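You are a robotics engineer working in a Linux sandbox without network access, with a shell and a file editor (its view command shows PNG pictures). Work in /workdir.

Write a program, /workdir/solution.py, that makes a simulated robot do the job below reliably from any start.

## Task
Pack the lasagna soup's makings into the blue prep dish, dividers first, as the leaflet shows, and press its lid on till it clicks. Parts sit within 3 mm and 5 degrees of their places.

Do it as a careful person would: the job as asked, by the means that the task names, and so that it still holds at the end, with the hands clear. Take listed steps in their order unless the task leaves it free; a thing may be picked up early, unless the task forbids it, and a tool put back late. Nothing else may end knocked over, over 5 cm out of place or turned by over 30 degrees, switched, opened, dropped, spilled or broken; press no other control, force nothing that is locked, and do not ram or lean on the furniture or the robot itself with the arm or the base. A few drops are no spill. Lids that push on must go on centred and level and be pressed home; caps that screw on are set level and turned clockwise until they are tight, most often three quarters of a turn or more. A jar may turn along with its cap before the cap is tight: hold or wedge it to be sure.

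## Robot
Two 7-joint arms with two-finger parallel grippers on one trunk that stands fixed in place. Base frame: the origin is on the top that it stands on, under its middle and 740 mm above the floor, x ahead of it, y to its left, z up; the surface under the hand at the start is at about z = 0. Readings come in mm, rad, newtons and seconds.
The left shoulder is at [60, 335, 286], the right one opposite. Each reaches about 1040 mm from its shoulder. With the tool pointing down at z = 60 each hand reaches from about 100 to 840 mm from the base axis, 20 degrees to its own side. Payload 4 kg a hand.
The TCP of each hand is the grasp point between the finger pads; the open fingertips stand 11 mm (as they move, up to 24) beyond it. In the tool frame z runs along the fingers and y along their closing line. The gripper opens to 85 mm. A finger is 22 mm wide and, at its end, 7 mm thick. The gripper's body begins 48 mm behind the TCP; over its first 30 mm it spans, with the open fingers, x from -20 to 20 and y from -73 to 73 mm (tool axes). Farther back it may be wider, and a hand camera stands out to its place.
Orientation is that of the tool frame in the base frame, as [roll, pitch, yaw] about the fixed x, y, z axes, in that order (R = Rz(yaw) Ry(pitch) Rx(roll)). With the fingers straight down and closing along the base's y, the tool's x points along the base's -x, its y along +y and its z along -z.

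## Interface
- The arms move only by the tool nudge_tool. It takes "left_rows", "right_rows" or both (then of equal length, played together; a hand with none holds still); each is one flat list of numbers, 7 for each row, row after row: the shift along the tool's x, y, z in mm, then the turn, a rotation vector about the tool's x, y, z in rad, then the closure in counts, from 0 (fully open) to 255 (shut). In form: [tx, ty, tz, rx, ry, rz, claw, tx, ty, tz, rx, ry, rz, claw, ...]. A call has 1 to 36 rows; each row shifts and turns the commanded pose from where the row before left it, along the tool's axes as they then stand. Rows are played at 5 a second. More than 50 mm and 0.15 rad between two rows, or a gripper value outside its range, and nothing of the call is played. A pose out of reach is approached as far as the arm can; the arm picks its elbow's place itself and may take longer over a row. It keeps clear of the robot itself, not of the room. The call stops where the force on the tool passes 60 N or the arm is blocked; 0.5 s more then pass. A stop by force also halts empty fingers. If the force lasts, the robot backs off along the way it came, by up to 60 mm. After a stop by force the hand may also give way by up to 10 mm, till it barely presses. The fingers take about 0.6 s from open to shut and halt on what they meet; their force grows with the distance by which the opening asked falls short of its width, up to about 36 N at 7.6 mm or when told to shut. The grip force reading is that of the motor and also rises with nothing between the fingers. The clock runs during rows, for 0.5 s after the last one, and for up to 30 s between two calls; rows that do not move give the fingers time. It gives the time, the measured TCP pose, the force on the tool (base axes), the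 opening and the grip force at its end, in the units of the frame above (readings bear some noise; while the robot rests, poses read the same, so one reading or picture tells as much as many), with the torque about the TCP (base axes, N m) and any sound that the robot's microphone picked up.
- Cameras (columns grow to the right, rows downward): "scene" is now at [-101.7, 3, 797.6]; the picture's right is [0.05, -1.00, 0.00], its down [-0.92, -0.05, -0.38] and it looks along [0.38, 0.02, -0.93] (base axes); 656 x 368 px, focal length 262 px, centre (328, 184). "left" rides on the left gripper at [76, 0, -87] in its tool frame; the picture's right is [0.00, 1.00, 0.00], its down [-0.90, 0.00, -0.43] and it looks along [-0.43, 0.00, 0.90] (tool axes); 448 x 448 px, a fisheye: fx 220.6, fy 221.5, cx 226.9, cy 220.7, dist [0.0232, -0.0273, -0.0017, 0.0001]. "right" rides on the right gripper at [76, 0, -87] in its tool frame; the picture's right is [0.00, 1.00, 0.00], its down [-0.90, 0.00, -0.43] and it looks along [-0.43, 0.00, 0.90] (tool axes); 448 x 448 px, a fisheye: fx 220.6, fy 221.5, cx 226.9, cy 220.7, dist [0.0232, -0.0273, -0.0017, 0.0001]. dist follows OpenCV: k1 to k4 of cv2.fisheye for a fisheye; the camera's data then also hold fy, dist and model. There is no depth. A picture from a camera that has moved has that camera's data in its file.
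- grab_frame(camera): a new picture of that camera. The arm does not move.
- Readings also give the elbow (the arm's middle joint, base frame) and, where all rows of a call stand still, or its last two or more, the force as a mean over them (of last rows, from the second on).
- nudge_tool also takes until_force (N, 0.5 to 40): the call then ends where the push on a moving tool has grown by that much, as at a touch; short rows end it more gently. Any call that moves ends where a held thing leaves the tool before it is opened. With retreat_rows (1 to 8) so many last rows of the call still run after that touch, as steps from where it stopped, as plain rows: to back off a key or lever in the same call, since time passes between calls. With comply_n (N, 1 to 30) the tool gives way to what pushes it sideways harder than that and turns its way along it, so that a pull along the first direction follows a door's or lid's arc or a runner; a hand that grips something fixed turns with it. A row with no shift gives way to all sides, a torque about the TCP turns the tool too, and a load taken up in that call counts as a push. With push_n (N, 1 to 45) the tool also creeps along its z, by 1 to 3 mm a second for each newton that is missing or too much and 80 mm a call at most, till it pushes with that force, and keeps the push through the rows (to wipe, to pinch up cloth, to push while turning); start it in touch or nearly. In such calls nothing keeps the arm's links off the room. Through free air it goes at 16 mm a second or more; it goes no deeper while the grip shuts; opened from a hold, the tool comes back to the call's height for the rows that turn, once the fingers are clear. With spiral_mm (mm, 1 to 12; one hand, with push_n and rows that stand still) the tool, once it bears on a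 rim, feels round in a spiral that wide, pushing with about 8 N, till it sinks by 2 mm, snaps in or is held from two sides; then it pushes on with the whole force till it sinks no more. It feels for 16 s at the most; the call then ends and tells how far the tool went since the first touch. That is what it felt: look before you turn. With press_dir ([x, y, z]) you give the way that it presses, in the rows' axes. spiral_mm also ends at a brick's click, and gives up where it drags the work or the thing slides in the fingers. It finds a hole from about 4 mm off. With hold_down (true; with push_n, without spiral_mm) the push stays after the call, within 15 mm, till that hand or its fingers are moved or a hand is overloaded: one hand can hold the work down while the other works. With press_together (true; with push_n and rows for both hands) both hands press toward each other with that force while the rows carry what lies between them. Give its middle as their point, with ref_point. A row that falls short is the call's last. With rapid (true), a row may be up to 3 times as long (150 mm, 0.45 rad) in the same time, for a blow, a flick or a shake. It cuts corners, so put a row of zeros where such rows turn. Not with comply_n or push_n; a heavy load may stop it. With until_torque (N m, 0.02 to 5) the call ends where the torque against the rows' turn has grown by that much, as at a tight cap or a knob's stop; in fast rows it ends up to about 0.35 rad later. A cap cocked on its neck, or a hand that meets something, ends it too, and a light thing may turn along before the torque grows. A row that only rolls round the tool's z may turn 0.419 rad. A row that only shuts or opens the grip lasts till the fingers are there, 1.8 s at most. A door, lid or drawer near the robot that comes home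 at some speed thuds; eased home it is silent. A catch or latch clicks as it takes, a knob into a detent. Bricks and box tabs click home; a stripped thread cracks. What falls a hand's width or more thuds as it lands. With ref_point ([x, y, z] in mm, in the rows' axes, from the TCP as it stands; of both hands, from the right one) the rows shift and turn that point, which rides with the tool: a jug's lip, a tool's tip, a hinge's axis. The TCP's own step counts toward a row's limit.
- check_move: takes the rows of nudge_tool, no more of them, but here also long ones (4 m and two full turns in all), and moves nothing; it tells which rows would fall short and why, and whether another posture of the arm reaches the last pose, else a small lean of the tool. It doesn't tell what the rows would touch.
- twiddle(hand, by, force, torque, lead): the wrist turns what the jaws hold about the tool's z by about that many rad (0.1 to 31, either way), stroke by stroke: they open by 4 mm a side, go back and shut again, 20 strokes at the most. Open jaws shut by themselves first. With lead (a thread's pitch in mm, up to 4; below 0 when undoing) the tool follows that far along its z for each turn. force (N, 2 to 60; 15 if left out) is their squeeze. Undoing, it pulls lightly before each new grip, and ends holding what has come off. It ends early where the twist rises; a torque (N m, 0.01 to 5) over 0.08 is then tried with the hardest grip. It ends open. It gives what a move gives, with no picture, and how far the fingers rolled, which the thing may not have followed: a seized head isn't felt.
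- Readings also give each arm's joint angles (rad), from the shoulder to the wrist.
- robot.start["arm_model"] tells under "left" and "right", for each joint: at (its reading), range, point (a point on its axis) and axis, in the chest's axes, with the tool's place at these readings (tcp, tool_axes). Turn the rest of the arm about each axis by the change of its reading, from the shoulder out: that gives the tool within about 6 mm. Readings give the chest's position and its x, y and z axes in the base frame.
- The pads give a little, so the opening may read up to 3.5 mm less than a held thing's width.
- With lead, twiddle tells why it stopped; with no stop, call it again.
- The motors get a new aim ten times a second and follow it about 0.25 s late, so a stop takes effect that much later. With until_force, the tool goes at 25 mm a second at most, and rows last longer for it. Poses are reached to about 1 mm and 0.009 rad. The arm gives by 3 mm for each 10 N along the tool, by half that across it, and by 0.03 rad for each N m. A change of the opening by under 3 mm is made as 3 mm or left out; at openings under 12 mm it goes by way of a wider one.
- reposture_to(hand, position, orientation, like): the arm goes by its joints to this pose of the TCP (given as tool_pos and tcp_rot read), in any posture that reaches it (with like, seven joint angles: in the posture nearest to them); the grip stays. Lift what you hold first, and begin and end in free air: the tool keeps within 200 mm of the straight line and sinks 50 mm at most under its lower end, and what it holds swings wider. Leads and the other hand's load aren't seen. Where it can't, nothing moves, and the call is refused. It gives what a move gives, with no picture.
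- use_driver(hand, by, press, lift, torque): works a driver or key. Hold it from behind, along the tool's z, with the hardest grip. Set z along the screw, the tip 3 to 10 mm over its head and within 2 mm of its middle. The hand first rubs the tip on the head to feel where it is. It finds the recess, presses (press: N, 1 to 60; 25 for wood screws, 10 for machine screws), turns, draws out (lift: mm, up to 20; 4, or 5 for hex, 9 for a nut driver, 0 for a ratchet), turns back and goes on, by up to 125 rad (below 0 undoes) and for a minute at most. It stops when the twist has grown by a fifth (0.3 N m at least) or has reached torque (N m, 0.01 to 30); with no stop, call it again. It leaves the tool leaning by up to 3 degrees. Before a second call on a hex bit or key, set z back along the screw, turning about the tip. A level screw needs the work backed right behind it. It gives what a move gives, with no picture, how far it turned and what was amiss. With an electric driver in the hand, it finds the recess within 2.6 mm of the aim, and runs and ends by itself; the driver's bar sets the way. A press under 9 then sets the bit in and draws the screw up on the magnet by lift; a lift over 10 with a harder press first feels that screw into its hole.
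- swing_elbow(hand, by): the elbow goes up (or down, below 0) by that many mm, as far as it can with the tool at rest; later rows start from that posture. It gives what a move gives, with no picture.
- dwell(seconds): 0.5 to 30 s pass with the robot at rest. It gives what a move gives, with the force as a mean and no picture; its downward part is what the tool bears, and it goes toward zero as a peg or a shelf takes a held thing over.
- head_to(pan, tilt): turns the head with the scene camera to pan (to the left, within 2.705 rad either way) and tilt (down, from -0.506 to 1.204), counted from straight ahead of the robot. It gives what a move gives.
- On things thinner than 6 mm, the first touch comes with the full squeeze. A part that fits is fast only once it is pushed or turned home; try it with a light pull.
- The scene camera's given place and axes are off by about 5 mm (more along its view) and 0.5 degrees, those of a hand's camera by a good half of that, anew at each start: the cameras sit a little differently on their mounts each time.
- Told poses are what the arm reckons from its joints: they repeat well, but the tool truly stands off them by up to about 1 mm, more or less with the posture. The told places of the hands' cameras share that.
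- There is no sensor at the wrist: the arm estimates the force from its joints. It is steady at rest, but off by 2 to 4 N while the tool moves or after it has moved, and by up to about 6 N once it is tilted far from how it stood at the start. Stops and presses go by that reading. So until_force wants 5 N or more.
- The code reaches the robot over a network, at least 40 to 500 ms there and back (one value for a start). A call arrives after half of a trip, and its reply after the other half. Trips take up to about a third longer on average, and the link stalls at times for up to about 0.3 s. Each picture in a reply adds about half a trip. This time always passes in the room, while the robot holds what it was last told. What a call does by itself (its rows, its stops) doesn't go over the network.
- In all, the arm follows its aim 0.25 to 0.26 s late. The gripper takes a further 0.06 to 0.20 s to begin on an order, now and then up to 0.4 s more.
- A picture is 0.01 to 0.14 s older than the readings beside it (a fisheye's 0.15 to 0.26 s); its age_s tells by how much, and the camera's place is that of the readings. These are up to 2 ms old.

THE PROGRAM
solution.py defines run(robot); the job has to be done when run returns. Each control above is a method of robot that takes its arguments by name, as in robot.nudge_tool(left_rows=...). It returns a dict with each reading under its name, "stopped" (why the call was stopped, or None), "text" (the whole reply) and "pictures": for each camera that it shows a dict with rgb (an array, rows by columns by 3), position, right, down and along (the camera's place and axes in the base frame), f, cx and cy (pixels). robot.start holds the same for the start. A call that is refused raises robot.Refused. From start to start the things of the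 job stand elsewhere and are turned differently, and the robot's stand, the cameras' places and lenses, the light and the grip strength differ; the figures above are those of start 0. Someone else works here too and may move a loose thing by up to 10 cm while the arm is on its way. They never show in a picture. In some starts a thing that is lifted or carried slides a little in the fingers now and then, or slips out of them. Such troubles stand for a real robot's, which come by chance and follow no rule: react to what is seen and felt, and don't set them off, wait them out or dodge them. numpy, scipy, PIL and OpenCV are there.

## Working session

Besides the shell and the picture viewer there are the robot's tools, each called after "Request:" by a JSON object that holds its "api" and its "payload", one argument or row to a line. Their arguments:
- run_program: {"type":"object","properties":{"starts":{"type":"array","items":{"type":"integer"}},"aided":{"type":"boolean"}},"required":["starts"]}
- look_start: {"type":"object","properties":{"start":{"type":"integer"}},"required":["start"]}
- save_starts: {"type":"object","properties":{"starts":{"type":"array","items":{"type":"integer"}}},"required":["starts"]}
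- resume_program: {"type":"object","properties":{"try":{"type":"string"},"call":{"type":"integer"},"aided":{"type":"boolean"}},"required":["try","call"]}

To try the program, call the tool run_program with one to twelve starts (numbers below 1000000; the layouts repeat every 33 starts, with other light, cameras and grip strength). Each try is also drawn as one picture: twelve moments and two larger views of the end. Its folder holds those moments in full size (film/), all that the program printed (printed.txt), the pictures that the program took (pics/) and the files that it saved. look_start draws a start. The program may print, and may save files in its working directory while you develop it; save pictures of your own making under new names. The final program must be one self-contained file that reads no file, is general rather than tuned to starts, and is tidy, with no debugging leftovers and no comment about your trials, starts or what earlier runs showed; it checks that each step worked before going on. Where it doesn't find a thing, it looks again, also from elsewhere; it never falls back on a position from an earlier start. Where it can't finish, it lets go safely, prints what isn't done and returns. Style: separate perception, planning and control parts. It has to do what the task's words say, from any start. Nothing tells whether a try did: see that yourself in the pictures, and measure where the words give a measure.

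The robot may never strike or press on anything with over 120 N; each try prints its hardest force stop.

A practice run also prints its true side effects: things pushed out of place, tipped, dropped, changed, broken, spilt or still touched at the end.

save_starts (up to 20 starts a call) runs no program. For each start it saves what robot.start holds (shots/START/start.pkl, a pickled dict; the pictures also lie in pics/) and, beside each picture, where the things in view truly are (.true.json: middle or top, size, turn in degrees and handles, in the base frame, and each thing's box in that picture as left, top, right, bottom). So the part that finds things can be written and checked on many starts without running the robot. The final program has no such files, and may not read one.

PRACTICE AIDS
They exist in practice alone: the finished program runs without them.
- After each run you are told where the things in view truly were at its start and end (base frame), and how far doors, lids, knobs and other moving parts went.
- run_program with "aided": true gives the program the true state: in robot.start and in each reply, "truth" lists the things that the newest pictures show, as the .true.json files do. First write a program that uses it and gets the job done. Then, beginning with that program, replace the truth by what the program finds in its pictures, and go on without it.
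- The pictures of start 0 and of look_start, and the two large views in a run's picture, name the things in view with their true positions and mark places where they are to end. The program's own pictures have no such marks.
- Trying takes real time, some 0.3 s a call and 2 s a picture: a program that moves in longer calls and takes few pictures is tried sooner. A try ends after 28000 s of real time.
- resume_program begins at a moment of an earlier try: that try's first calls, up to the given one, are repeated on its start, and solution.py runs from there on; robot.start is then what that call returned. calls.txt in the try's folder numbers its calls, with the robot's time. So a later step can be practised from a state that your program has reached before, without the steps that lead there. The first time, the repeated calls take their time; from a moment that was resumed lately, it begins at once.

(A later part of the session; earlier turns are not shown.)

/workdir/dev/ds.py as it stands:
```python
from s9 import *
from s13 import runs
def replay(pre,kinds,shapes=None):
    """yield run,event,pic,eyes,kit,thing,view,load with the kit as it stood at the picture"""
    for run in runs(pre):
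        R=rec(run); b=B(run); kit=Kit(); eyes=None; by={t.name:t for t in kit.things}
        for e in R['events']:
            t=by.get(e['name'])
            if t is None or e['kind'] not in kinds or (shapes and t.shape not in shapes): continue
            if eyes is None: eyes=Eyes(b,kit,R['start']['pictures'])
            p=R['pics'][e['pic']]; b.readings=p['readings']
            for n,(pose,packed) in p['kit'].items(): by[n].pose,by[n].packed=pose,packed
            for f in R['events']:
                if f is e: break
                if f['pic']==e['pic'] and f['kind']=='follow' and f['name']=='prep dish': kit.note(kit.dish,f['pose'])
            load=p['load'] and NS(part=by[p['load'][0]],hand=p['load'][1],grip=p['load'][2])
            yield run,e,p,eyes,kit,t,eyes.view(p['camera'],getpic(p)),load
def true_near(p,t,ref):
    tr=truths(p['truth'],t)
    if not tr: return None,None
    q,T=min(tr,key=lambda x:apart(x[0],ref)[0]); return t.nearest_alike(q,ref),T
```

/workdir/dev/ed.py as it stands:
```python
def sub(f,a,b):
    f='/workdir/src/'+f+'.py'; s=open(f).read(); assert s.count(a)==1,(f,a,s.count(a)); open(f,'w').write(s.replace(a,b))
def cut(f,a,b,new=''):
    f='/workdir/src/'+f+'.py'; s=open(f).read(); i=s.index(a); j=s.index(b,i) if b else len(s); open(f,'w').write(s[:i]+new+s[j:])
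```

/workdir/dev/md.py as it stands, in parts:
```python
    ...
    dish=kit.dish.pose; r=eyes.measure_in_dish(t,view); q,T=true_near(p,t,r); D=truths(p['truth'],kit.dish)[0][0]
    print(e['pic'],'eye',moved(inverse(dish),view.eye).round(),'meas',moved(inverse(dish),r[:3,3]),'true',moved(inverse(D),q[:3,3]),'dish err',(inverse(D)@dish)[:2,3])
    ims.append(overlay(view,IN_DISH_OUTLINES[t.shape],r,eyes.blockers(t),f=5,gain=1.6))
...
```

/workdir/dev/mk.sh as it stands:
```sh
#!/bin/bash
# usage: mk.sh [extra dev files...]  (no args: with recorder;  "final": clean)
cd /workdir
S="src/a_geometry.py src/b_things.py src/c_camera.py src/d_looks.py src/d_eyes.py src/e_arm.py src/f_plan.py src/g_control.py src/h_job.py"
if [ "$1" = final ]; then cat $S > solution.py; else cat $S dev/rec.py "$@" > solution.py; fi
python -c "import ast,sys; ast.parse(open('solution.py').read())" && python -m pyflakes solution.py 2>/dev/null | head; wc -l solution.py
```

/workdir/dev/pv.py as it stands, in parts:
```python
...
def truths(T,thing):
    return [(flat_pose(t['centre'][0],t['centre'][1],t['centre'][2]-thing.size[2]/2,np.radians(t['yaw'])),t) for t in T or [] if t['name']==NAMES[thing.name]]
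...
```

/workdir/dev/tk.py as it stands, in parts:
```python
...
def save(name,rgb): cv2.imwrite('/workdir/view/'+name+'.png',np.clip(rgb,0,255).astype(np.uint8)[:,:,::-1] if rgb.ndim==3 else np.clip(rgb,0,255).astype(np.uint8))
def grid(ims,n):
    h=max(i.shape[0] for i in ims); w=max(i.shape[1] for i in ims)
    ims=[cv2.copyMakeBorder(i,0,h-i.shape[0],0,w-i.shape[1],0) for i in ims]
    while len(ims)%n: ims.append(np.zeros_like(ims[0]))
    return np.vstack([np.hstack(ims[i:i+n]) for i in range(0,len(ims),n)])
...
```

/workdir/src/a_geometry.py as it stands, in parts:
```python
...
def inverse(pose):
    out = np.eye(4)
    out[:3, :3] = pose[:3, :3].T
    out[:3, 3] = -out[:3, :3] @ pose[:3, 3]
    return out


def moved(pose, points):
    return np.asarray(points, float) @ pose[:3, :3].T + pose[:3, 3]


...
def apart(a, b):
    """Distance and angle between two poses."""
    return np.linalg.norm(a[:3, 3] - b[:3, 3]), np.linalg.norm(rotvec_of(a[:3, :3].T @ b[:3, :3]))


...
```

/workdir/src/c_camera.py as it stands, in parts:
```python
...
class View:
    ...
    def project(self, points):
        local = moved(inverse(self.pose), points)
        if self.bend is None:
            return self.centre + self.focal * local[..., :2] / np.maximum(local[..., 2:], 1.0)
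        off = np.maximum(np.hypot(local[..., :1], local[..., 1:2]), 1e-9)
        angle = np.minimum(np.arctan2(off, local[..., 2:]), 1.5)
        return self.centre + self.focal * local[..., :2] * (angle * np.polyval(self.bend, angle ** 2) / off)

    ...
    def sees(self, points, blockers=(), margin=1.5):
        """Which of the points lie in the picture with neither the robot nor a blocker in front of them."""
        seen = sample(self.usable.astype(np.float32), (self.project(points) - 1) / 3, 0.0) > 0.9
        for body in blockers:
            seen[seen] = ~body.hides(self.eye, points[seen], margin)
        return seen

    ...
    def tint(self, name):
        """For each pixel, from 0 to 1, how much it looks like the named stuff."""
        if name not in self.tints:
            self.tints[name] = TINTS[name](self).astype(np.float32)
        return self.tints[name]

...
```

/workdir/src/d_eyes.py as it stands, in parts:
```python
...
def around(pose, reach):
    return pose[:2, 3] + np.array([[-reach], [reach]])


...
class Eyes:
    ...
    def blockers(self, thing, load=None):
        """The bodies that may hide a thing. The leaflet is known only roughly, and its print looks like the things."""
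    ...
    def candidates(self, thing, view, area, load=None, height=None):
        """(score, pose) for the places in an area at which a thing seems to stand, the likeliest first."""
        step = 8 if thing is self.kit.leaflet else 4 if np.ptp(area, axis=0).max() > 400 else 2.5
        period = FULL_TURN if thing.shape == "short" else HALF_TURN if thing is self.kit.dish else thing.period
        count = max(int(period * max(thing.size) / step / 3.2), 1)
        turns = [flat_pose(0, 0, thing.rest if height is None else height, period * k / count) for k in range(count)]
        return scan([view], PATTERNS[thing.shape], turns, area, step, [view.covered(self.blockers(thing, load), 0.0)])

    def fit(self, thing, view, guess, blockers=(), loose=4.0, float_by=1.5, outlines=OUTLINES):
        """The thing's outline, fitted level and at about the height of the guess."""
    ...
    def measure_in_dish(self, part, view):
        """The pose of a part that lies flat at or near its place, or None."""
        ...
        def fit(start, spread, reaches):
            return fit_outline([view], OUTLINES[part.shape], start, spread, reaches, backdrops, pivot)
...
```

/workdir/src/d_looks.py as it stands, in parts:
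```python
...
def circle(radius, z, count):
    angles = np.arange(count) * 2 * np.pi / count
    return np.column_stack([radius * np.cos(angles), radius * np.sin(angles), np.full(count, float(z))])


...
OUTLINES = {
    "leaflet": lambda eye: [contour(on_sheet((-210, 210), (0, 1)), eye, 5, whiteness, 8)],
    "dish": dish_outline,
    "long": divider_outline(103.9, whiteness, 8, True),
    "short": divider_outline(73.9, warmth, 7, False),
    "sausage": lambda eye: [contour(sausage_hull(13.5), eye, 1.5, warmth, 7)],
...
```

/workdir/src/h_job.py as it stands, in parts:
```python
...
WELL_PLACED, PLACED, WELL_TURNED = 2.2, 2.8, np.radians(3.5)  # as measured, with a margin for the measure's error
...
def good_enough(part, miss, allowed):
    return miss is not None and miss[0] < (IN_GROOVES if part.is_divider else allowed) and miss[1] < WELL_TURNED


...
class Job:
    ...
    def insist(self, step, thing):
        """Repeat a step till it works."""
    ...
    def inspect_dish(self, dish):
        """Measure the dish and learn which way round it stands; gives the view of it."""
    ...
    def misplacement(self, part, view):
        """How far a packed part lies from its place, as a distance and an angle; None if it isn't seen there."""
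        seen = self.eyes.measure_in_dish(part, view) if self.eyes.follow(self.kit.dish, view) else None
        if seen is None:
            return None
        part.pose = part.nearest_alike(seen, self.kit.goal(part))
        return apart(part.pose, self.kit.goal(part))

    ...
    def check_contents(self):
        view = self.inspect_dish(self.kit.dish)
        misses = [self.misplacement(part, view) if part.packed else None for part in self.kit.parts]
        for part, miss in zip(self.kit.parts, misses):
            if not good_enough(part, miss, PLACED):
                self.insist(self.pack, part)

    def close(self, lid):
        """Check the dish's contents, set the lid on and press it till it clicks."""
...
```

```bash
cd /workdir/dev; cat > x14.py <<'EOF'
from ds import *
ims=[]
for run,e,p,eyes,kit,t,view,load in replay('047',['measure_in_dish'],['noodles']):
    r=eyes.measure_in_dish(t,view); q,T=true_near(p,t,r)
    D=truths(p['truth'],kit.dish)[0][0]
    print(e['pic'],'meas',(inverse(kit.dish.pose)@r)[:2,3],'true',(inverse(D)@q)[:2,3],'dish err',(inverse(D)@kit.dish.pose)[:2,3],'abs',(r-q)[:2,3], moved(inverse(kit.dish.pose),view.eye))
    k=4; c=view.project(moved(r,[0,0,13])).astype(int); x0,y0=c-80
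    im=cv2.resize(np.clip(view.rgb[y0:y0+160,x0:x0+160]*1.3,0,255).astype(np.uint8),None,fx=k,fy=k,interpolation=cv2.INTER_CUBIC)
    for pose,col in((r,(0,255,0)),(q,(255,0,255))):
        for s in OUTLINES['noodles'](moved(inverse(pose),view.eye)):
            P=moved(pose,s.points); ok=view.sees(P,eyes.blockers(t))
            for uv in view.project(P[ok]): cv2.circle(im,tuple(((uv-[x0,y0]+.5)*k).astype(int)),1,col,-1)
    ims.append(im)
save('a',grid(ims,2))
EOF
python x14.py; ls ../view | head
```

```text
34 meas [-34.35 -36.93] true [-37.94 -36.06] dish err [-2.51  0.67] abs [0.73 0.17] [ 69.24 -38.14 198.45]
35 meas [-40.11 -40.2 ] true [-41.09 -38.9 ] dish err [-1.4   1.37] abs [-0.78  0.39] [ -40.37 -116.01  224.96]
36 meas [-38.38 -38.38] true [-38.99 -37.01] dish err [-1.63  1.74] abs [-1.4   0.65] [ -37.1  -113.91  224.88]
47 meas [-37.57 -37.32] true [-38.99 -37.01] dish err [-1.44  0.66] abs [-0.35  0.64] [ -0.41 -30.85 249.43]
a.png
b.png
c.png
scenes0.png
scenes1.png
scenes2.png
```

```bash
cd /workdir/dev; cat > x15.py <<'EOF'
from ds import *
ims=[]
for run,e,p,eyes,kit,t,view,load in replay('047',['measure_in_dish'],['noodles']):
    if e['pic'] not in (34,35): continue
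    D=truths(p['truth'],kit.dish)[0][0]
    k=2; x0,y0=0,0
    im=cv2.resize(np.clip(view.rgb*1.1,0,255).astype(np.uint8),None,fx=k,fy=k,interpolation=cv2.INTER_CUBIC)
    f=eyes.fit(kit.dish,view,kit.dish.pose,eyes.blockers(kit.dish)); print(f.support,f.seen,(inverse(D)@f.pose)[:3,3])
    for pose,col in((kit.dish.pose,(0,255,0)),):
        for s in OUTLINES['dish'](moved(inverse(pose),view.eye)):
            P=moved(pose,s.points); ok=view.sees(P,eyes.blockers(kit.dish))
            for uv in view.project(P[ok]): cv2.circle(im,tuple(((uv-[x0,y0]+.5)*k).astype(int)),1,col,-1)
    ims.append(im[100:800])
save('a',grid(ims,2))
EOF
python x15.py
```

```text
0.9943502824858758 0.7137096774193549 [-2.53  0.67  0.  ]
0.9970326409495549 0.7855477855477856 [-1.4   1.37  0.  ]
```

View /workdir/view/a.png

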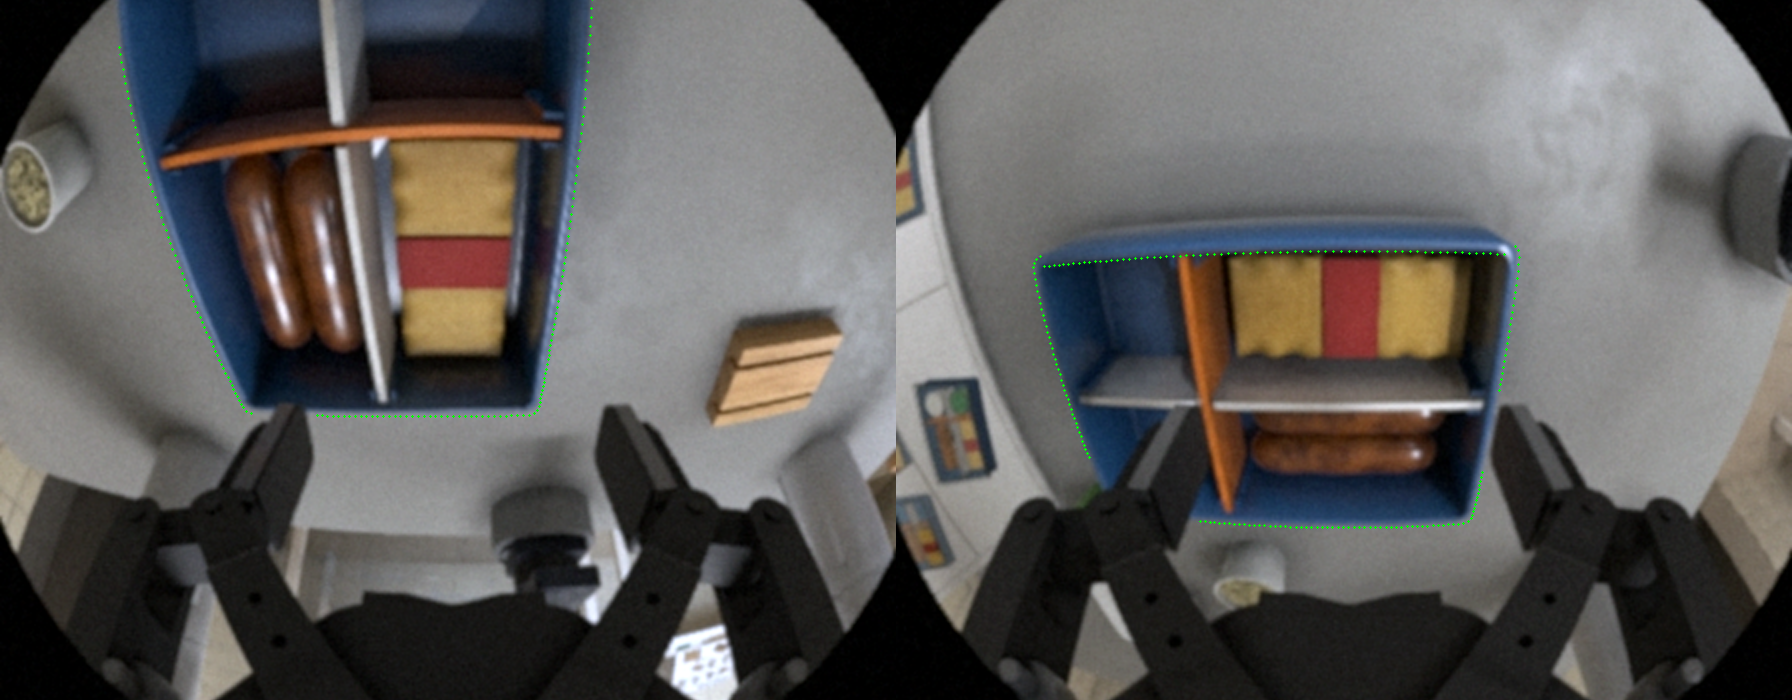

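```bash
cd /workdir/dev; python - <<'EOF'
from ed import sub,cut
cut('h_job','    def check_contents(self):','    def close(self, lid):','''    def check_contents(self):
        """Look over the whole dish and mend what is amiss; mending may shift a neighbour, so look again after it."""
        for allowed in (WELL_PLACED, PLACED, PLACED):
            view = self.inspect_dish(self.kit.dish)
            amiss = [part for part in self.kit.parts
                     if not (part.packed and good_enough(part, self.misplacement(part, view), allowed))]
            if not amiss:
                return
            for part in amiss:
                self.insist(self.pack, part)

''')
EOF
cd ..; dev/mk.sh
```

```text
2327 solution.py
```

Request:
{"api": "run_program", "payload": {
  "starts": [300,301,302,303,304,305,306,307,308,309,310],
  "aided": true
}}

```text
start 300: the program ran to its end; ended at 382 s after 223 calls; force stops 0; side effects: none; picture: runs/048_start300/film.png
truly, at the start (base frame, mm): prep dish middle [398.0, 46.0, 29.0], turned -84.0 degrees; long divider middle [192.0, -186.0, 30.0], turned -120.0 degrees; short divider middle [150.0, -162.0, 30.0], turned -120.0 degrees; browned sausage middle [470.0, 367.0, 19.0], turned -79.0 degrees; browned sausage middle [519.0, 374.0, 19.0], turned -84.0 degrees; lasagna noodle bundle middle [310.0, 255.0, 13.0], turned 180.0 degrees; onion tub middle [168.0, 342.0, 21.0], turned 55.0 degrees; spinach tub middle [246.0, -8.0, 21.0], turned 153.0 degrees; dish lid middle [469.0, -362.0, 17.0], turned -172.0 degrees; oblong plate middle [494.0, 370.0, 6.0], turned -82.0 degrees; leaflet middle [673.0, 30.0, 133.0], turned -82.0 degrees
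truly, at the end (base frame, mm): prep dish middle [398.0, 46.0, 29.0], turned -84.0 degrees; long divider middle [398.0, 45.0, 30.0], turned -84.0 degrees; short divider middle [402.0, 16.0, 30.0], turned -174.0 degrees; browned sausage middle [416.0, 85.0, 20.0], turned -84.0 degrees; browned sausage middle [449.0, 87.0, 20.0], turned -84.0 degrees; lasagna noodle bundle middle [354.0, 78.0, 19.0], turned 96.0 degrees; onion tub middle [444.0, -17.0, 27.0], turned 134.0 degrees; spinach tub middle [368.0, -25.0, 27.0], turned 114.0 degrees; dish lid middle [398.0, 46.0, 67.0], turned -84.0 degrees; leaflet middle [673.0, 30.0, 133.0], turned -82.0 degrees; divider holder middle [171.0, -174.0, 10.0], turned -120.0 degrees; oblong plate middle [494.0, 370.0, 6.0], turned -82.0 degrees
  > drag second sausage by [ 2.9 -0.1] yaw -0 wall -0 call 110
All is packed and the lid is on.
TRUE long(1.0,-0.1,0|0,0) shor(0.8,-0.3,0|0,0) saus(2.6,1.0,0|0,0) saus(1.1,-0.0,0|0,0) nood(1.6,-2.4,0|0,0) onio(-1.2,0.4,0|0,0) spin(0.2,0.9,0|0,0) lid(-0.0,0.0,0|0,0)
cpu 21 pics 43

start 301: the program ran to its end; ended at 834 s after 462 calls; force stops 0; side effects: none; picture: runs/048_start301/film.png
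truly, at the start (base frame, mm): prep dish middle [306.0, 160.0, 29.0], turned 178.0 degrees; long divider middle [246.0, -202.0, 30.0], turned -105.0 degrees; short divider middle [199.0, -189.0, 30.0], turned -105.0 degrees; browned sausage middle [324.0, 459.0, 19.0], turned -107.0 degrees; browned sausage middle [371.0, 442.0, 19.0], turned -112.0 degrees; lasagna noodle bundle middle [81.0, 462.0, 13.0], turned 47.0 degrees; onion tub middle [80.0, 217.0, 21.0], turned 79.0 degrees; spinach tub middle [194.0, 321.0, 21.0], turned -73.0 degrees; dish lid middle [415.0, -222.0, 17.0], turned -102.0 degrees; oblong plate middle [348.0, 450.0, 6.0], turned -110.0 degrees; divider holder middle [222.0, -196.0, 10.0], turned -105.0 degrees; leaflet middle [657.0, 73.0, 133.0], turned -91.0 degrees
truly, at the end (base frame, mm): prep dish middle [308.0, 160.0, 29.0], turned 178.0 degrees; long divider middle [308.0, 160.0, 30.0], turned 178.0 degrees; short divider middle [278.0, 161.0, 30.0], turned -92.0 degrees; browned sausage middle [344.0, 105.0, 20.0], turned 178.0 degrees; browned sausage middle [345.0, 136.0, 20.0], turned 178.0 degrees; lasagna noodle bundle middle [346.0, 196.0, 19.0], turned -3.0 degrees; onion tub middle [238.0, 125.0, 27.0], turned -29.0 degrees; spinach tub middle [241.0, 200.0, 27.0], turned 30.0 degrees; dish lid middle [308.0, 160.0, 67.0], turned -2.0 degrees; oblong plate middle [348.0, 450.0, 6.0], turned -110.0 degrees; leaflet middle [657.0, 73.0, 133.0], turned -91.0 degrees; divider holder middle [222.0, -196.0, 10.0], turned -105.0 degrees
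   eyes search  -> False pic 0
   eyes follow short divider -> False pic 7
  > found short divider at [ 199. -189.   30.] tilt 0 (true [-0.  0.  0.] tilt 0) pic 11
   eyes follow short divider -> False pic 12
  > found short divider at [ 199. -189.   30.] tilt 0 (true [0. 0. 0.] tilt 0) pic 16
   eyes follow short divider -> False pic 17
  > found short divider at [ 199. -189.   30.] tilt 0 (true [0. 0. 0.] tilt 0) pic 21
   eyes follow short divider -> False pic 22
  > found short divider at [ 199. -189.   30.] tilt 0 (true [0. 0. 0.] tilt 0) pic 29
  > rescue short divider at [ 199. -189.   30.] tilt 0 (true [0. 0. 0.] tilt 0) call 118
   eyes follow short divider -> False pic 30
  > found short divider at [ 199. -189.   30.] tilt 0 (true [-0.  0.  0.] tilt 0) pic 34
   eyes follow short divider -> False pic 35
short divider: it does not stay where it was seen
  > found short divider at [ 199. -190.   30.] tilt 0 (true [-0.  1.  0.] tilt 0) pic 39
   eyes follow short divider -> False pic 40
  > found short divider at [ 199. -189.   30.] tilt 0 (true [0. 0. 0.] tilt 0) pic 44
second sausage: the left arm was stopped on its way
  > found second sausage at [356. 217.  20.] tilt 0 (true [ 0. -0.  1.] tilt 161) in dish [-46. -59.  20.] pic 60
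  > rescue second sausage at [356. 217.  20.] tilt 0 (true [ 0. -0.  1.] tilt 161) in dish [-46. -59.  20.] call 247
  > drag second sausage by [ 0. 24.] yaw 0 wall 0 call 247
second sausage: there was no room for the fingers
  > found second sausage at [355. 196.  20.] tilt 0 (true [ 1. -0.  0.] tilt 180) in dish [-45. -38.  20.] pic 64
   eyes locate noodle bundle -> None pic 73
  > found noodle bundle at [ 81. 461.  13.] tilt 0 (true [-0.  1.  0.] tilt 0) pic 79
  > drag noodle bundle by [-3.6 -0.7] yaw -0 wall 0 call 359
   eyes measure lid -> None pic 98
All is packed and the lid is on.
TRUE long(0.0,0.0,0|0,0) shor(0.0,-0.0,0|0,0) saus(0.1,-0.3,0|0,0) saus(0.2,0.7,0|0,180) nood(1.3,0.7,0|-1,0) onio(0.9,0.1,0|0,0) spin(0.5,0.0,0|0,0) lid(0.0,0.0,0|0,0)
cpu 84 pics 104

start 302: the program ran to its end; ended at 399 s after 264 calls; force stops 0; side effects: none; picture: runs/048_start302/film.png
truly, at the start (base frame, mm): prep dish middle [408.0, -68.0, 29.0], turned -76.0 degrees; long divider middle [176.0, -206.0, 30.0], turned -77.0 degrees; short divider middle [129.0, -217.0, 30.0], turned -77.0 degrees; browned sausage middle [466.0, 272.0, 19.0], turned -83.0 degrees; browned sausage middle [515.0, 275.0, 19.0], turned -88.0 degrees; lasagna noodle bundle middle [227.0, 308.0, 13.0], turned -138.0 degrees; onion tub middle [232.0, -16.0, 21.0], turned 80.0 degrees; spinach tub middle [105.0, 141.0, 21.0], turned 56.0 degrees; dish lid middle [382.0, -376.0, 17.0], turned 115.0 degrees; leaflet middle [679.0, -98.0, 133.0], turned -80.0 degrees; oblong plate middle [490.0, 273.0, 6.0], turned -86.0 degrees; divider holder middle [153.0, -212.0, 10.0], turned -77.0 degrees
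truly, at the end (base frame, mm): prep dish middle [408.0, -68.0, 29.0], turned -76.0 degrees; long divider middle [408.0, -67.0, 30.0], turned -76.0 degrees; short divider middle [415.0, -97.0, 30.0], turned 14.0 degrees; browned sausage middle [452.0, -19.0, 20.0], turned -77.0 degrees; browned sausage middle [421.0, -26.0, 20.0], turned -76.0 degrees; lasagna noodle bundle middle [363.0, -41.0, 19.0], turned 104.0 degrees; onion tub middle [461.0, -124.0, 27.0], turned -15.0 degrees; spinach tub middle [388.0, -142.0, 27.0], turned -35.0 degrees; dish lid middle [408.0, -68.0, 67.0], turned 104.0 degrees; leaflet middle [679.0, -98.0, 133.0], turned -80.0 degrees; divider holder middle [153.0, -212.0, 10.0], turned -77.0 degrees; oblong plate middle [490.0, 273.0, 6.0], turned -86.0 degrees
noodle bundle: it is not in the fingers
  > found noodle bundle at [227. 306.  15.] tilt 6 (true [ 2. -1. -2.] tilt 0) pic 28
  > rescue noodle bundle at [227. 306.  15.] tilt 6 (true [ 2. -1. -2.] tilt 0) call 141
noodle bundle: it is not in the fingers
  > found noodle bundle at [167. 232.  13.] tilt 0 (true [0. 1. 0.] tilt 0) pic 32
All is packed and the lid is on.
TRUE long(-1.0,0.2,0|0,0) shor(-0.2,0.2,0|0,1) saus(1.1,0.5,0|-1,0) saus(0.4,0.8,0|0,0) nood(0.9,0.9,0|0,0) onio(-0.5,-0.7,0|0,0) spin(-0.2,1.2,0|0,0) lid(0.0,0.0,0|0,0)
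cpu 29 pics 53

start 303: the program ran to its end; ended at 389 s after 237 calls; force stops 0; side effects: none; picture: runs/048_start303/film.png
truly, at the start (base frame, mm): prep dish middle [405.0, 32.0, 29.0], turned 103.0 degrees; long divider middle [228.0, -247.0, 30.0], turned -120.0 degrees; short divider middle [187.0, -223.0, 30.0], turned -120.0 degrees; browned sausage middle [514.0, 395.0, 19.0], turned -110.0 degrees; browned sausage middle [560.0, 375.0, 19.0], turned -115.0 degrees; lasagna noodle bundle middle [342.0, 293.0, 13.0], turned 49.0 degrees; onion tub middle [518.0, 209.0, 21.0], turned -107.0 degrees; spinach tub middle [233.0, 65.0, 21.0], turned -143.0 degrees; dish lid middle [428.0, -380.0, 17.0], turned 77.0 degrees; leaflet middle [673.0, 47.0, 133.0], turned -88.0 degrees; divider holder middle [207.0, -235.0, 10.0], turned -120.0 degrees; oblong plate middle [537.0, 385.0, 6.0], turned -113.0 degrees
truly, at the end (base frame, mm): prep dish middle [404.0, 33.0, 29.0], turned 104.0 degrees; long divider middle [405.0, 33.0, 30.0], turned 104.0 degrees; short divider middle [398.0, 62.0, 30.0], turned -166.0 degrees; browned sausage middle [391.0, -8.0, 20.0], turned -77.0 degrees; browned sausage middle [361.0, -17.0, 20.0], turned 104.0 degrees; lasagna noodle bundle middle [451.0, 5.0, 19.0], turned -76.0 degrees; onion tub middle [352.0, 90.0, 27.0], turned -139.0 degrees; spinach tub middle [425.0, 108.0, 27.0], turned -144.0 degrees; dish lid middle [404.0, 33.0, 67.0], turned 103.0 degrees; leaflet middle [673.0, 47.0, 133.0], turned -88.0 degrees; divider holder middle [207.0, -235.0, 10.0], turned -120.0 degrees; oblong plate middle [537.0, 385.0, 6.0], turned -113.0 degrees
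  > drag noodle bundle by [-2.1 -1.6] yaw 0 wall 0 call 193
All is packed and the lid is on.
TRUE long(-0.2,-1.0,0|0,0) shor(-1.2,0.4,0|0,1) saus(-0.1,-0.2,0|0,0) saus(1.4,0.5,0|-1,0) nood(-0.5,-0.8,0|0,0) onio(0.9,-1.0,0|0,0) spin(-0.6,-0.2,0|0,0) lid(0.0,0.0,0|-1,0)
cpu 23 pics 45

start 304: the program ran to its end; ended at 349 s after 215 calls; force stops 0; side effects: none; picture: runs/048_start304/film.png
truly, at the start (base frame, mm): prep dish middle [372.0, -66.0, 29.0], turned -75.0 degrees; long divider middle [294.0, -331.0, 30.0], turned -101.0 degrees; short divider middle [247.0, -322.0, 30.0], turned -101.0 degrees; browned sausage middle [339.0, 208.0, 19.0], turned -74.0 degrees; browned sausage middle [388.0, 219.0, 19.0], turned -79.0 degrees; lasagna noodle bundle middle [164.0, -57.0, 13.0], turned 103.0 degrees; onion tub middle [137.0, 141.0, 21.0], turned 94.0 degrees; spinach tub middle [189.0, 60.0, 21.0], turned 23.0 degrees; dish lid middle [485.0, -435.0, 17.0], turned 18.0 degrees; leaflet middle [703.0, -23.0, 133.0], turned -90.0 degrees; divider holder middle [270.0, -326.0, 10.0], turned -101.0 degrees; oblong plate middle [363.0, 213.0, 6.0], turned -77.0 degrees
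truly, at the end (base frame, mm): prep dish middle [372.0, -67.0, 29.0], turned -75.0 degrees; long divider middle [372.0, -67.0, 30.0], turned -75.0 degrees; short divider middle [380.0, -96.0, 30.0], turned -165.0 degrees; browned sausage middle [383.0, -26.0, 20.0], turned -75.0 degrees; browned sausage middle [415.0, -17.0, 20.0], turned -75.0 degrees; lasagna noodle bundle middle [326.0, -39.0, 19.0], turned 104.0 degrees; onion tub middle [426.0, -123.0, 27.0], turned 4.0 degrees; spinach tub middle [353.0, -142.0, 27.0], turned 23.0 degrees; dish lid middle [372.0, -67.0, 67.0], turned 105.0 degrees; divider holder middle [270.0, -326.0, 10.0], turned -101.0 degrees; oblong plate middle [363.0, 213.0, 6.0], turned -77.0 degrees; leaflet middle [703.0, -23.0, 133.0], turned -90.0 degrees
All is packed and the lid is on.
TRUE long(0.0,0.0,0|0,0) shor(0.2,-0.1,0|0,0) saus(0.8,0.5,0|0,0) saus(1.2,-0.8,0|0,0) nood(-1.0,0.8,0|-1,0) onio(0.3,-0.2,0|0,0) spin(-0.2,0.5,0|0,0) lid(0.0,0.0,0|0,0)
cpu 21 pics 42

start 305: the program ran to its end; ended at 356 s after 220 calls; force stops 0; side effects: none; picture: runs/048_start305/film.png
truly, at the start (base frame, mm): prep dish middle [334.0, -17.0, 29.0], turned 108.0 degrees; long divider middle [196.0, -303.0, 30.0], turned -80.0 degrees; short divider middle [149.0, -312.0, 30.0], turned -80.0 degrees; browned sausage middle [439.0, 292.0, 19.0], turned -103.0 degrees; browned sausage middle [487.0, 278.0, 19.0], turned -108.0 degrees; lasagna noodle bundle middle [180.0, 289.0, 13.0], turned 115.0 degrees; onion tub middle [154.0, 85.0, 21.0], turned -17.0 degrees; spinach tub middle [285.0, 206.0, 21.0], turned -144.0 degrees; dish lid middle [418.0, -444.0, 17.0], turned -175.0 degrees; leaflet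 middle [615.0, -83.0, 133.0], turned -83.0 degrees; oblong plate middle [463.0, 285.0, 6.0], turned -106.0 degrees; divider holder middle [172.0, -307.0, 10.0], turned -80.0 degrees
truly, at the end (base frame, mm): prep dish middle [334.0, -17.0, 29.0], turned 108.0 degrees; long divider middle [335.0, -18.0, 30.0], turned 108.0 degrees; short divider middle [325.0, 11.0, 30.0], turned -162.0 degrees; browned sausage middle [326.0, -60.0, 20.0], turned -72.0 degrees; browned sausage middle [294.0, -70.0, 20.0], turned 108.0 degrees; lasagna noodle bundle middle [382.0, -43.0, 19.0], turned 108.0 degrees; onion tub middle [277.0, 35.0, 27.0], turned 16.0 degrees; spinach tub middle [349.0, 59.0, 27.0], turned 159.0 degrees; dish lid middle [334.0, -17.0, 67.0], turned -72.0 degrees; leaflet middle [615.0, -83.0, 133.0], turned -83.0 degrees; divider holder middle [172.0, -307.0, 10.0], turned -80.0 degrees; oblong plate middle [463.0, 285.0, 6.0], turned -106.0 degrees
All is packed and the lid is on.
TRUE long(-1.3,-0.6,0|0,0) shor(-0.1,0.6,0|0,1) saus(-0.0,0.4,0|0,0) saus(-0.4,-1.1,0|0,0) nood(-1.6,0.4,0|0,0) onio(-0.8,-0.6,0|0,0) spin(-0.1,0.4,0|0,0) lid(0.0,0.0,0|0,0)
cpu 21 pics 43

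start 306: the program ran to its end; ended at 412 s after 251 calls; force stops 0; side effects: none; picture: runs/048_start306/film.png
truly, at the start (base frame, mm): prep dish middle [271.0, 12.0, 29.0], turned -100.0 degrees; long divider middle [257.0, -256.0, 30.0], turned -56.0 degrees; short divider middle [218.0, -283.0, 30.0], turned -56.0 degrees; browned sausage middle [434.0, 303.0, 19.0], turned -96.0 degrees; browned sausage middle [484.0, 295.0, 19.0], turned -101.0 degrees; lasagna noodle bundle middle [304.0, 469.0, 13.0], turned -141.0 degrees; onion tub middle [189.0, 337.0, 21.0], turned 178.0 degrees; spinach tub middle [486.0, 60.0, 21.0], turned -29.0 degrees; dish lid middle [555.0, -292.0, 17.0], turned -65.0 degrees; leaflet middle [679.0, 79.0, 133.0], turned -90.0 degrees; oblong plate middle [459.0, 299.0, 6.0], turned -99.0 degrees; divider holder middle [238.0, -269.0, 10.0], turned -56.0 degrees
truly, at the end (base frame, mm): prep dish middle [269.0, 10.0, 29.0], turned -100.0 degrees; long divider middle [269.0, 11.0, 30.0], turned -100.0 degrees; short divider middle [264.0, -19.0, 30.0], turned -10.0 degrees; browned sausage middle [329.0, 38.0, 20.0], turned -100.0 degrees; browned sausage middle [297.0, 44.0, 20.0], turned -100.0 degrees; lasagna noodle bundle middle [238.0, 55.0, 19.0], turned 80.0 degrees; onion tub middle [294.0, -62.0, 27.0], turned -178.0 degrees; spinach tub middle [220.0, -49.0, 27.0], turned 36.0 degrees; dish lid middle [269.0, 10.0, 67.0], turned -100.0 degrees; divider holder middle [238.0, -269.0, 10.0], turned -56.0 degrees; oblong plate middle [459.0, 299.0, 6.0], turned -99.0 degrees; leaflet middle [679.0, 79.0, 133.0], turned -90.0 degrees
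second sausage: it is not in the fingers
  > found second sausage at [501. 294.  19.] tilt 0 (true [0. 0. 0.] tilt 72) pic 22
  > drag noodle bundle by [2.5 0.1] yaw 0 wall 0 call 160
All is packed and the lid is on.
TRUE long(-1.0,-0.2,0|0,0) shor(0.1,0.6,0|0,0) saus(0.0,0.2,0|0,0) saus(-0.3,-0.3,-4|0,72) nood(-0.9,-0.3,0|0,0) onio(-0.4,-1.6,0|0,0) spin(-1.0,1.0,0|0,0) lid(-0.0,0.0,0|0,0)
cpu 24 pics 49

start 307: the program ran to its end; ended at 411 s after 263 calls; force stops 0; side effects: none; picture: runs/048_start307/film.png
truly, at the start (base frame, mm): prep dish middle [522.0, 2.0, 29.0], turned 169.0 degrees; long divider middle [269.0, 168.0, 30.0], turned -171.0 degrees; short divider middle [262.0, 215.0, 30.0], turned -171.0 degrees; browned sausage middle [778.0, -6.0, 19.0], turned 156.0 degrees; browned sausage middle [756.0, -51.0, 19.0], turned 151.0 degrees; lasagna noodle bundle middle [763.0, 225.0, 13.0], turned -52.0 degrees; onion tub middle [625.0, 177.0, 21.0], turned -36.0 degrees; spinach tub middle [504.0, 160.0, 21.0], turned -142.0 degrees; dish lid middle [232.0, -15.0, 17.0], turned -103.0 degrees; leaflet middle [663.0, -291.0, 133.0], turned 179.0 degrees; divider holder middle [265.0, 192.0, 10.0], turned -171.0 degrees
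truly, at the end (base frame, mm): prep dish middle [522.0, 2.0, 29.0], turned 169.0 degrees; long divider middle [521.0, 2.0, 30.0], turned 169.0 degrees; short divider middle [492.0, 8.0, 30.0], turned 79.0 degrees; browned sausage middle [555.0, -27.0, 20.0], turned 169.0 degrees; browned sausage middle [548.0, -58.0, 20.0], turned 168.0 degrees; lasagna noodle bundle middle [565.0, 34.0, 19.0], turned -12.0 degrees; onion tub middle [447.0, -21.0, 27.0], turned -4.0 degrees; spinach tub middle [463.0, 53.0, 27.0], turned 162.0 degrees; dish lid middle [522.0, 2.0, 67.0], turned -11.0 degrees; oblong plate middle [767.0, -29.0, 6.0], turned 153.0 degrees; leaflet middle [665.0, -298.0, 133.0], turned -179.0 degrees; divider holder middle [265.0, 192.0, 10.0], turned -171.0 degrees
  > rescue first sausage at [776. -60.  19.] tilt 0 (true [-20.   9.   0.] tilt 0) call 60
  > rescue first sausage at [756. -50.  16.] tilt 0 (true [-0. -1.  3.] tilt 0) call 65
  > rescue second sausage at [779.  -6.  19.] tilt 0 (true [-1. -0.  0.] tilt 0) call 100
  > drag noodle bundle by [ 1.2 -2.3] yaw -1 wall 0 call 163
   eyes measure onion tub -> None pic 32
All is packed and the lid is on.
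TRUE long(1.0,0.2,0|0,0) shor(-0.2,-0.6,0|0,0) saus(1.0,-0.1,0|-1,0) saus(0.1,0.2,0|0,0) nood(1.9,-1.6,0|-1,0) onio(1.7,0.1,0|0,0) spin(-0.8,-0.3,0|0,0) lid(0.0,0.0,0|0,0)
cpu 27 pics 49

start 308: the program ran to its end; ended at 396 s after 248 calls; force stops 0; side effects: none; picture: runs/048_start308/film.png
truly, at the start (base frame, mm): prep dish middle [189.0, -36.0, 29.0], turned 78.0 degrees; long divider middle [203.0, -306.0, 30.0], turned -100.0 degrees; short divider middle [155.0, -298.0, 30.0], turned -100.0 degrees; browned sausage middle [365.0, 374.0, 19.0], turned -111.0 degrees; browned sausage middle [410.0, 354.0, 19.0], turned -116.0 degrees; lasagna noodle bundle middle [146.0, 143.0, 13.0], turned -176.0 degrees; onion tub middle [240.0, 297.0, 21.0], turned 104.0 degrees; spinach tub middle [291.0, 195.0, 21.0], turned 164.0 degrees; dish lid middle [369.0, -348.0, 17.0], turned 98.0 degrees; leaflet middle [627.0, -49.0, 133.0], turned -92.0 degrees; oblong plate middle [387.0, 364.0, 6.0], turned -114.0 degrees; divider holder middle [179.0, -302.0, 10.0], turned -100.0 degrees
truly, at the end (base frame, mm): prep dish middle [189.0, -35.0, 29.0], turned 78.0 degrees; long divider middle [190.0, -36.0, 30.0], turned 78.0 degrees; short divider middle [196.0, -6.0, 30.0], turned 168.0 degrees; browned sausage middle [159.0, -67.0, 20.0], turned 78.0 degrees; browned sausage middle [128.0, -61.0, 20.0], turned 78.0 degrees; lasagna noodle bundle middle [219.0, -80.0, 19.0], turned -102.0 degrees; onion tub middle [168.0, 39.0, 27.0], turned 137.0 degrees; spinach tub middle [240.0, 22.0, 27.0], turned 137.0 degrees; dish lid middle [189.0, -35.0, 67.0], turned -103.0 degrees; divider holder middle [179.0, -302.0, 10.0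], turned -100.0 degrees; leaflet middle [627.0, -49.0, 133.0], turned -92.0 degrees
  > drag second sausage by [-3.5 -0.5] yaw -0 wall -0 call 113
  > drag noodle bundle by [ 3.4 -0.2] yaw 1 wall 0 call 154
All is packed and the lid is on.
TRUE long(-0.8,-1.2,0|0,0) shor(-0.8,0.2,0|0,0) saus(-0.1,0.3,0|0,0) saus(0.5,0.7,0|0,0) nood(0.2,-0.7,0|0,0) onio(1.5,-1.5,0|0,0) spin(-1.2,1.1,0|0,0) lid(-0.0,-0.0,0|-1,0)
cpu 25 pics 48

start 309: the program ran to its end; ended at 550 s after 261 calls; force stops 0; side effects: none; picture: runs/048_start309/film.png
truly, at the start (base frame, mm): prep dish middle [147.0, 74.0, 29.0], turned -87.0 degrees; long divider middle [252.0, -328.0, 30.0], turned -117.0 degrees; short divider middle [209.0, -306.0, 30.0], turned -117.0 degrees; browned sausage middle [438.0, 357.0, 19.0], turned -121.0 degrees; browned sausage middle [480.0, 330.0, 19.0], turned -126.0 degrees; lasagna noodle bundle middle [146.0, 428.0, 13.0], turned 163.0 degrees; onion tub middle [382.0, 76.0, 21.0], turned -4.0 degrees; spinach tub middle [245.0, 259.0, 21.0], turned 109.0 degrees; dish lid middle [481.0, -363.0, 17.0], turned 9.0 degrees; leaflet middle [614.0, 3.0, 133.0], turned -93.0 degrees; divider holder middle [230.0, -317.0, 10.0], turned -117.0 degrees; oblong plate middle [459.0, 343.0, 6.0], turned -124.0 degrees
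truly, at the end (base frame, mm): prep dish middle [147.0, 73.0, 29.0], turned -87.0 degrees; long divider middle [147.0, 73.0, 30.0], turned -87.0 degrees; short divider middle [149.0, 43.0, 30.0], turned -177.0 degrees; browned sausage middle [167.0, 111.0, 20.0], turned 93.0 degrees; browned sausage middle [200.0, 113.0, 20.0], turned -87.0 degrees; lasagna noodle bundle middle [105.0, 109.0, 19.0], turned 93.0 degrees; onion tub middle [187.0, 7.0, 27.0], turned 14.0 degrees; spinach tub middle [113.0, 3.0, 27.0], turned 64.0 degrees; dish lid middle [147.0, 73.0, 67.0], turned 93.0 degrees; divider holder middle [230.0, -317.0, 10.0], turned -117.0 degrees
   eyes search  -> False pic 0
  > drag second sausage by [2.4 0.4] yaw 0 wall -0 call 117
  > found noodle bundle at [148. 428.  13.] tilt 0 (true [-2. -0.  0.] tilt 0) pic 27
   eyes measure spinach tub -> None pic 39
All is packed and the lid is on.
TRUE long(0.0,0.0,0|0,0) shor(0.4,-0.1,0|0,0) saus(0.8,1.0,0|0,0) saus(1.1,-0.0,0|0,0) nood(-0.1,-2.1,0|0,0) onio(1.1,-1.1,0|0,0) spin(0.4,0.2,0|0,0) lid(0.0,0.0,0|0,0)
cpu 26 pics 51

start 310: the program ran to its end; ended at 415 s after 234 calls; force stops 0; side effects: none; picture: runs/048_start310/film.png
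truly, at the start (base frame, mm): prep dish middle [325.0, -51.0, 29.0], turned -67.0 degrees; long divider middle [228.0, -318.0, 30.0], turned -126.0 degrees; short divider middle [190.0, -290.0, 30.0], turned -126.0 degrees; browned sausage middle [483.0, 284.0, 19.0], turned -54.0 degrees; browned sausage middle [525.0, 311.0, 19.0], turned -59.0 degrees; lasagna noodle bundle middle [276.0, 267.0, 13.0], turned -177.0 degrees; onion tub middle [369.0, 137.0, 21.0], turned -160.0 degrees; spinach tub middle [502.0, 137.0, 21.0], turned -78.0 degrees; dish lid middle [410.0, -369.0, 17.0], turned -97.0 degrees; oblong plate middle [504.0, 298.0, 6.0], turned -57.0 degrees; leaflet middle [668.0, -67.0, 133.0], turned -91.0 degrees; divider holder middle [209.0, -304.0, 10.0], turned -126.0 degrees
truly, at the end (base frame, mm): prep dish middle [326.0, -50.0, 29.0], turned -67.0 degrees; long divider middle [327.0, -50.0, 30.0], turned -67.0 degrees; short divider middle [339.0, -78.0, 30.0], turned -157.0 degrees; browned sausage middle [361.0, 5.0, 20.0], turned -67.0 degrees; browned sausage middle [332.0, -8.0, 20.0], turned -66.0 degrees; lasagna noodle bundle middle [278.0, -31.0, 19.0], turned 113.0 degrees; onion tub middle [388.0, -98.0, 27.0], turned 178.0 degrees; spinach tub middle [318.0, -127.0, 27.0], turned -126.0 degrees; dish lid middle [326.0, -50.0, 67.0], turned -67.0 degrees; divider holder middle [209.0, -304.0, 10.0], turned -126.0 degrees; leaflet middle [668.0, -67.0, 133.0], turned -91.0 degrees; oblong plate middle [504.0, 298.0, 6.0], turned -57.0 degrees
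   eyes measure spinach tub -> None pic 33
   eyes follow spinach tub -> False pic 34
  > found spinach tub at [443. 154.  21.] tilt 0 (true [-0.  1.  0.] tilt 0) pic 38
All is packed and the lid is on.
TRUE long(0.4,0.9,0|0,0) shor(1.0,-0.9,0|0,0) saus(1.0,-0.3,0|0,0) saus(1.7,-0.1,0|1,0) nood(1.8,1.2,0|0,0) onio(0.1,0.5,0|0,0) spin(0.2,0.6,0|0,0) lid(0.0,0.0,0|0,0)
cpu 27 pics 49
```

```bash
cd /workdir/dev; cat > x16.py <<'EOF'
from ds import *
ims=[]
for run,e,p,eyes,kit,t,view,load in replay('048',['follow'],['short']):
    if run!='048_start301': continue
    q,T=true_near(p,t,t.pose)
    c=eyes.candidates(t,view,around(t.pose,130))
    f=eyes.fit(t,view,q,eyes.blockers(t))
    print(e['pic'],e['result'],[(round(s,2),round(apart(x,q)[0])) for s,x in c[:3]],'fit at truth',round(f.support,2),round(f.seen,2),(inverse(q)@f.pose)[:3,3], [round(eyes.fit(t,view,x,eyes.blockers(t)).support,2) for s,x in c[:2]])
    if len(ims)<2 or e['result']:
        im=np.clip(view.rgb,0,255).astype(np.uint8); ims+= [im,cv2.cvtColor((view.tint('stripe')*255).astype(np.uint8),cv2.COLOR_GRAY2RGB)]
save('a',grid([cv2.resize(i,None,fx=1.5,fy=1.5) for i in ims[:4]],2))
EOF
python x16.py
```

```text
7 False [(0.47, 6), (0.44, 43), (0.39, 17)] fit at truth 0.58 1.0 [0.43 3.14 0.  ] [0.66, 0.54]
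12 False [(0.44, 3), (0.44, 43), (0.35, 52)] fit at truth 0.71 1.0 [-0.78 -0.21  0.  ] [0.71, 0.52]
17 False [(0.5, 5), (0.42, 42), (0.35, 52)] fit at truth 0.74 1.0 [-0.93 -0.32  0.  ] [0.74, 0.52]
22 False [(0.42, 43), (0.35, 52), (0.34, 61)] fit at truth 0.71 1.0 [0.62 0.32 0.  ] [0.46, 0.24]
30 False [(0.45, 42), (0.42, 3), (0.42, 47)] fit at truth 0.69 1.0 [0.88 0.21 0.  ] [0.45, 0.69]
35 False [(0.48, 5), (0.46, 18), (0.44, 43)] fit at truth 0.73 1.0 [-0.25 -0.35  0.  ] [0.73, 0.73]
40 False [(0.5, 17), (0.48, 30), (0.44, 43)] fit at truth 0.64 1.0 [-0.61  0.2   0.  ] [0.24, 0.18]
45 True [(0.83, 3), (0.45, 42), (0.31, 24)] fit at truth 0.74 1.0 [0.68 0.3  0.  ] [0.74, 0.54]
```

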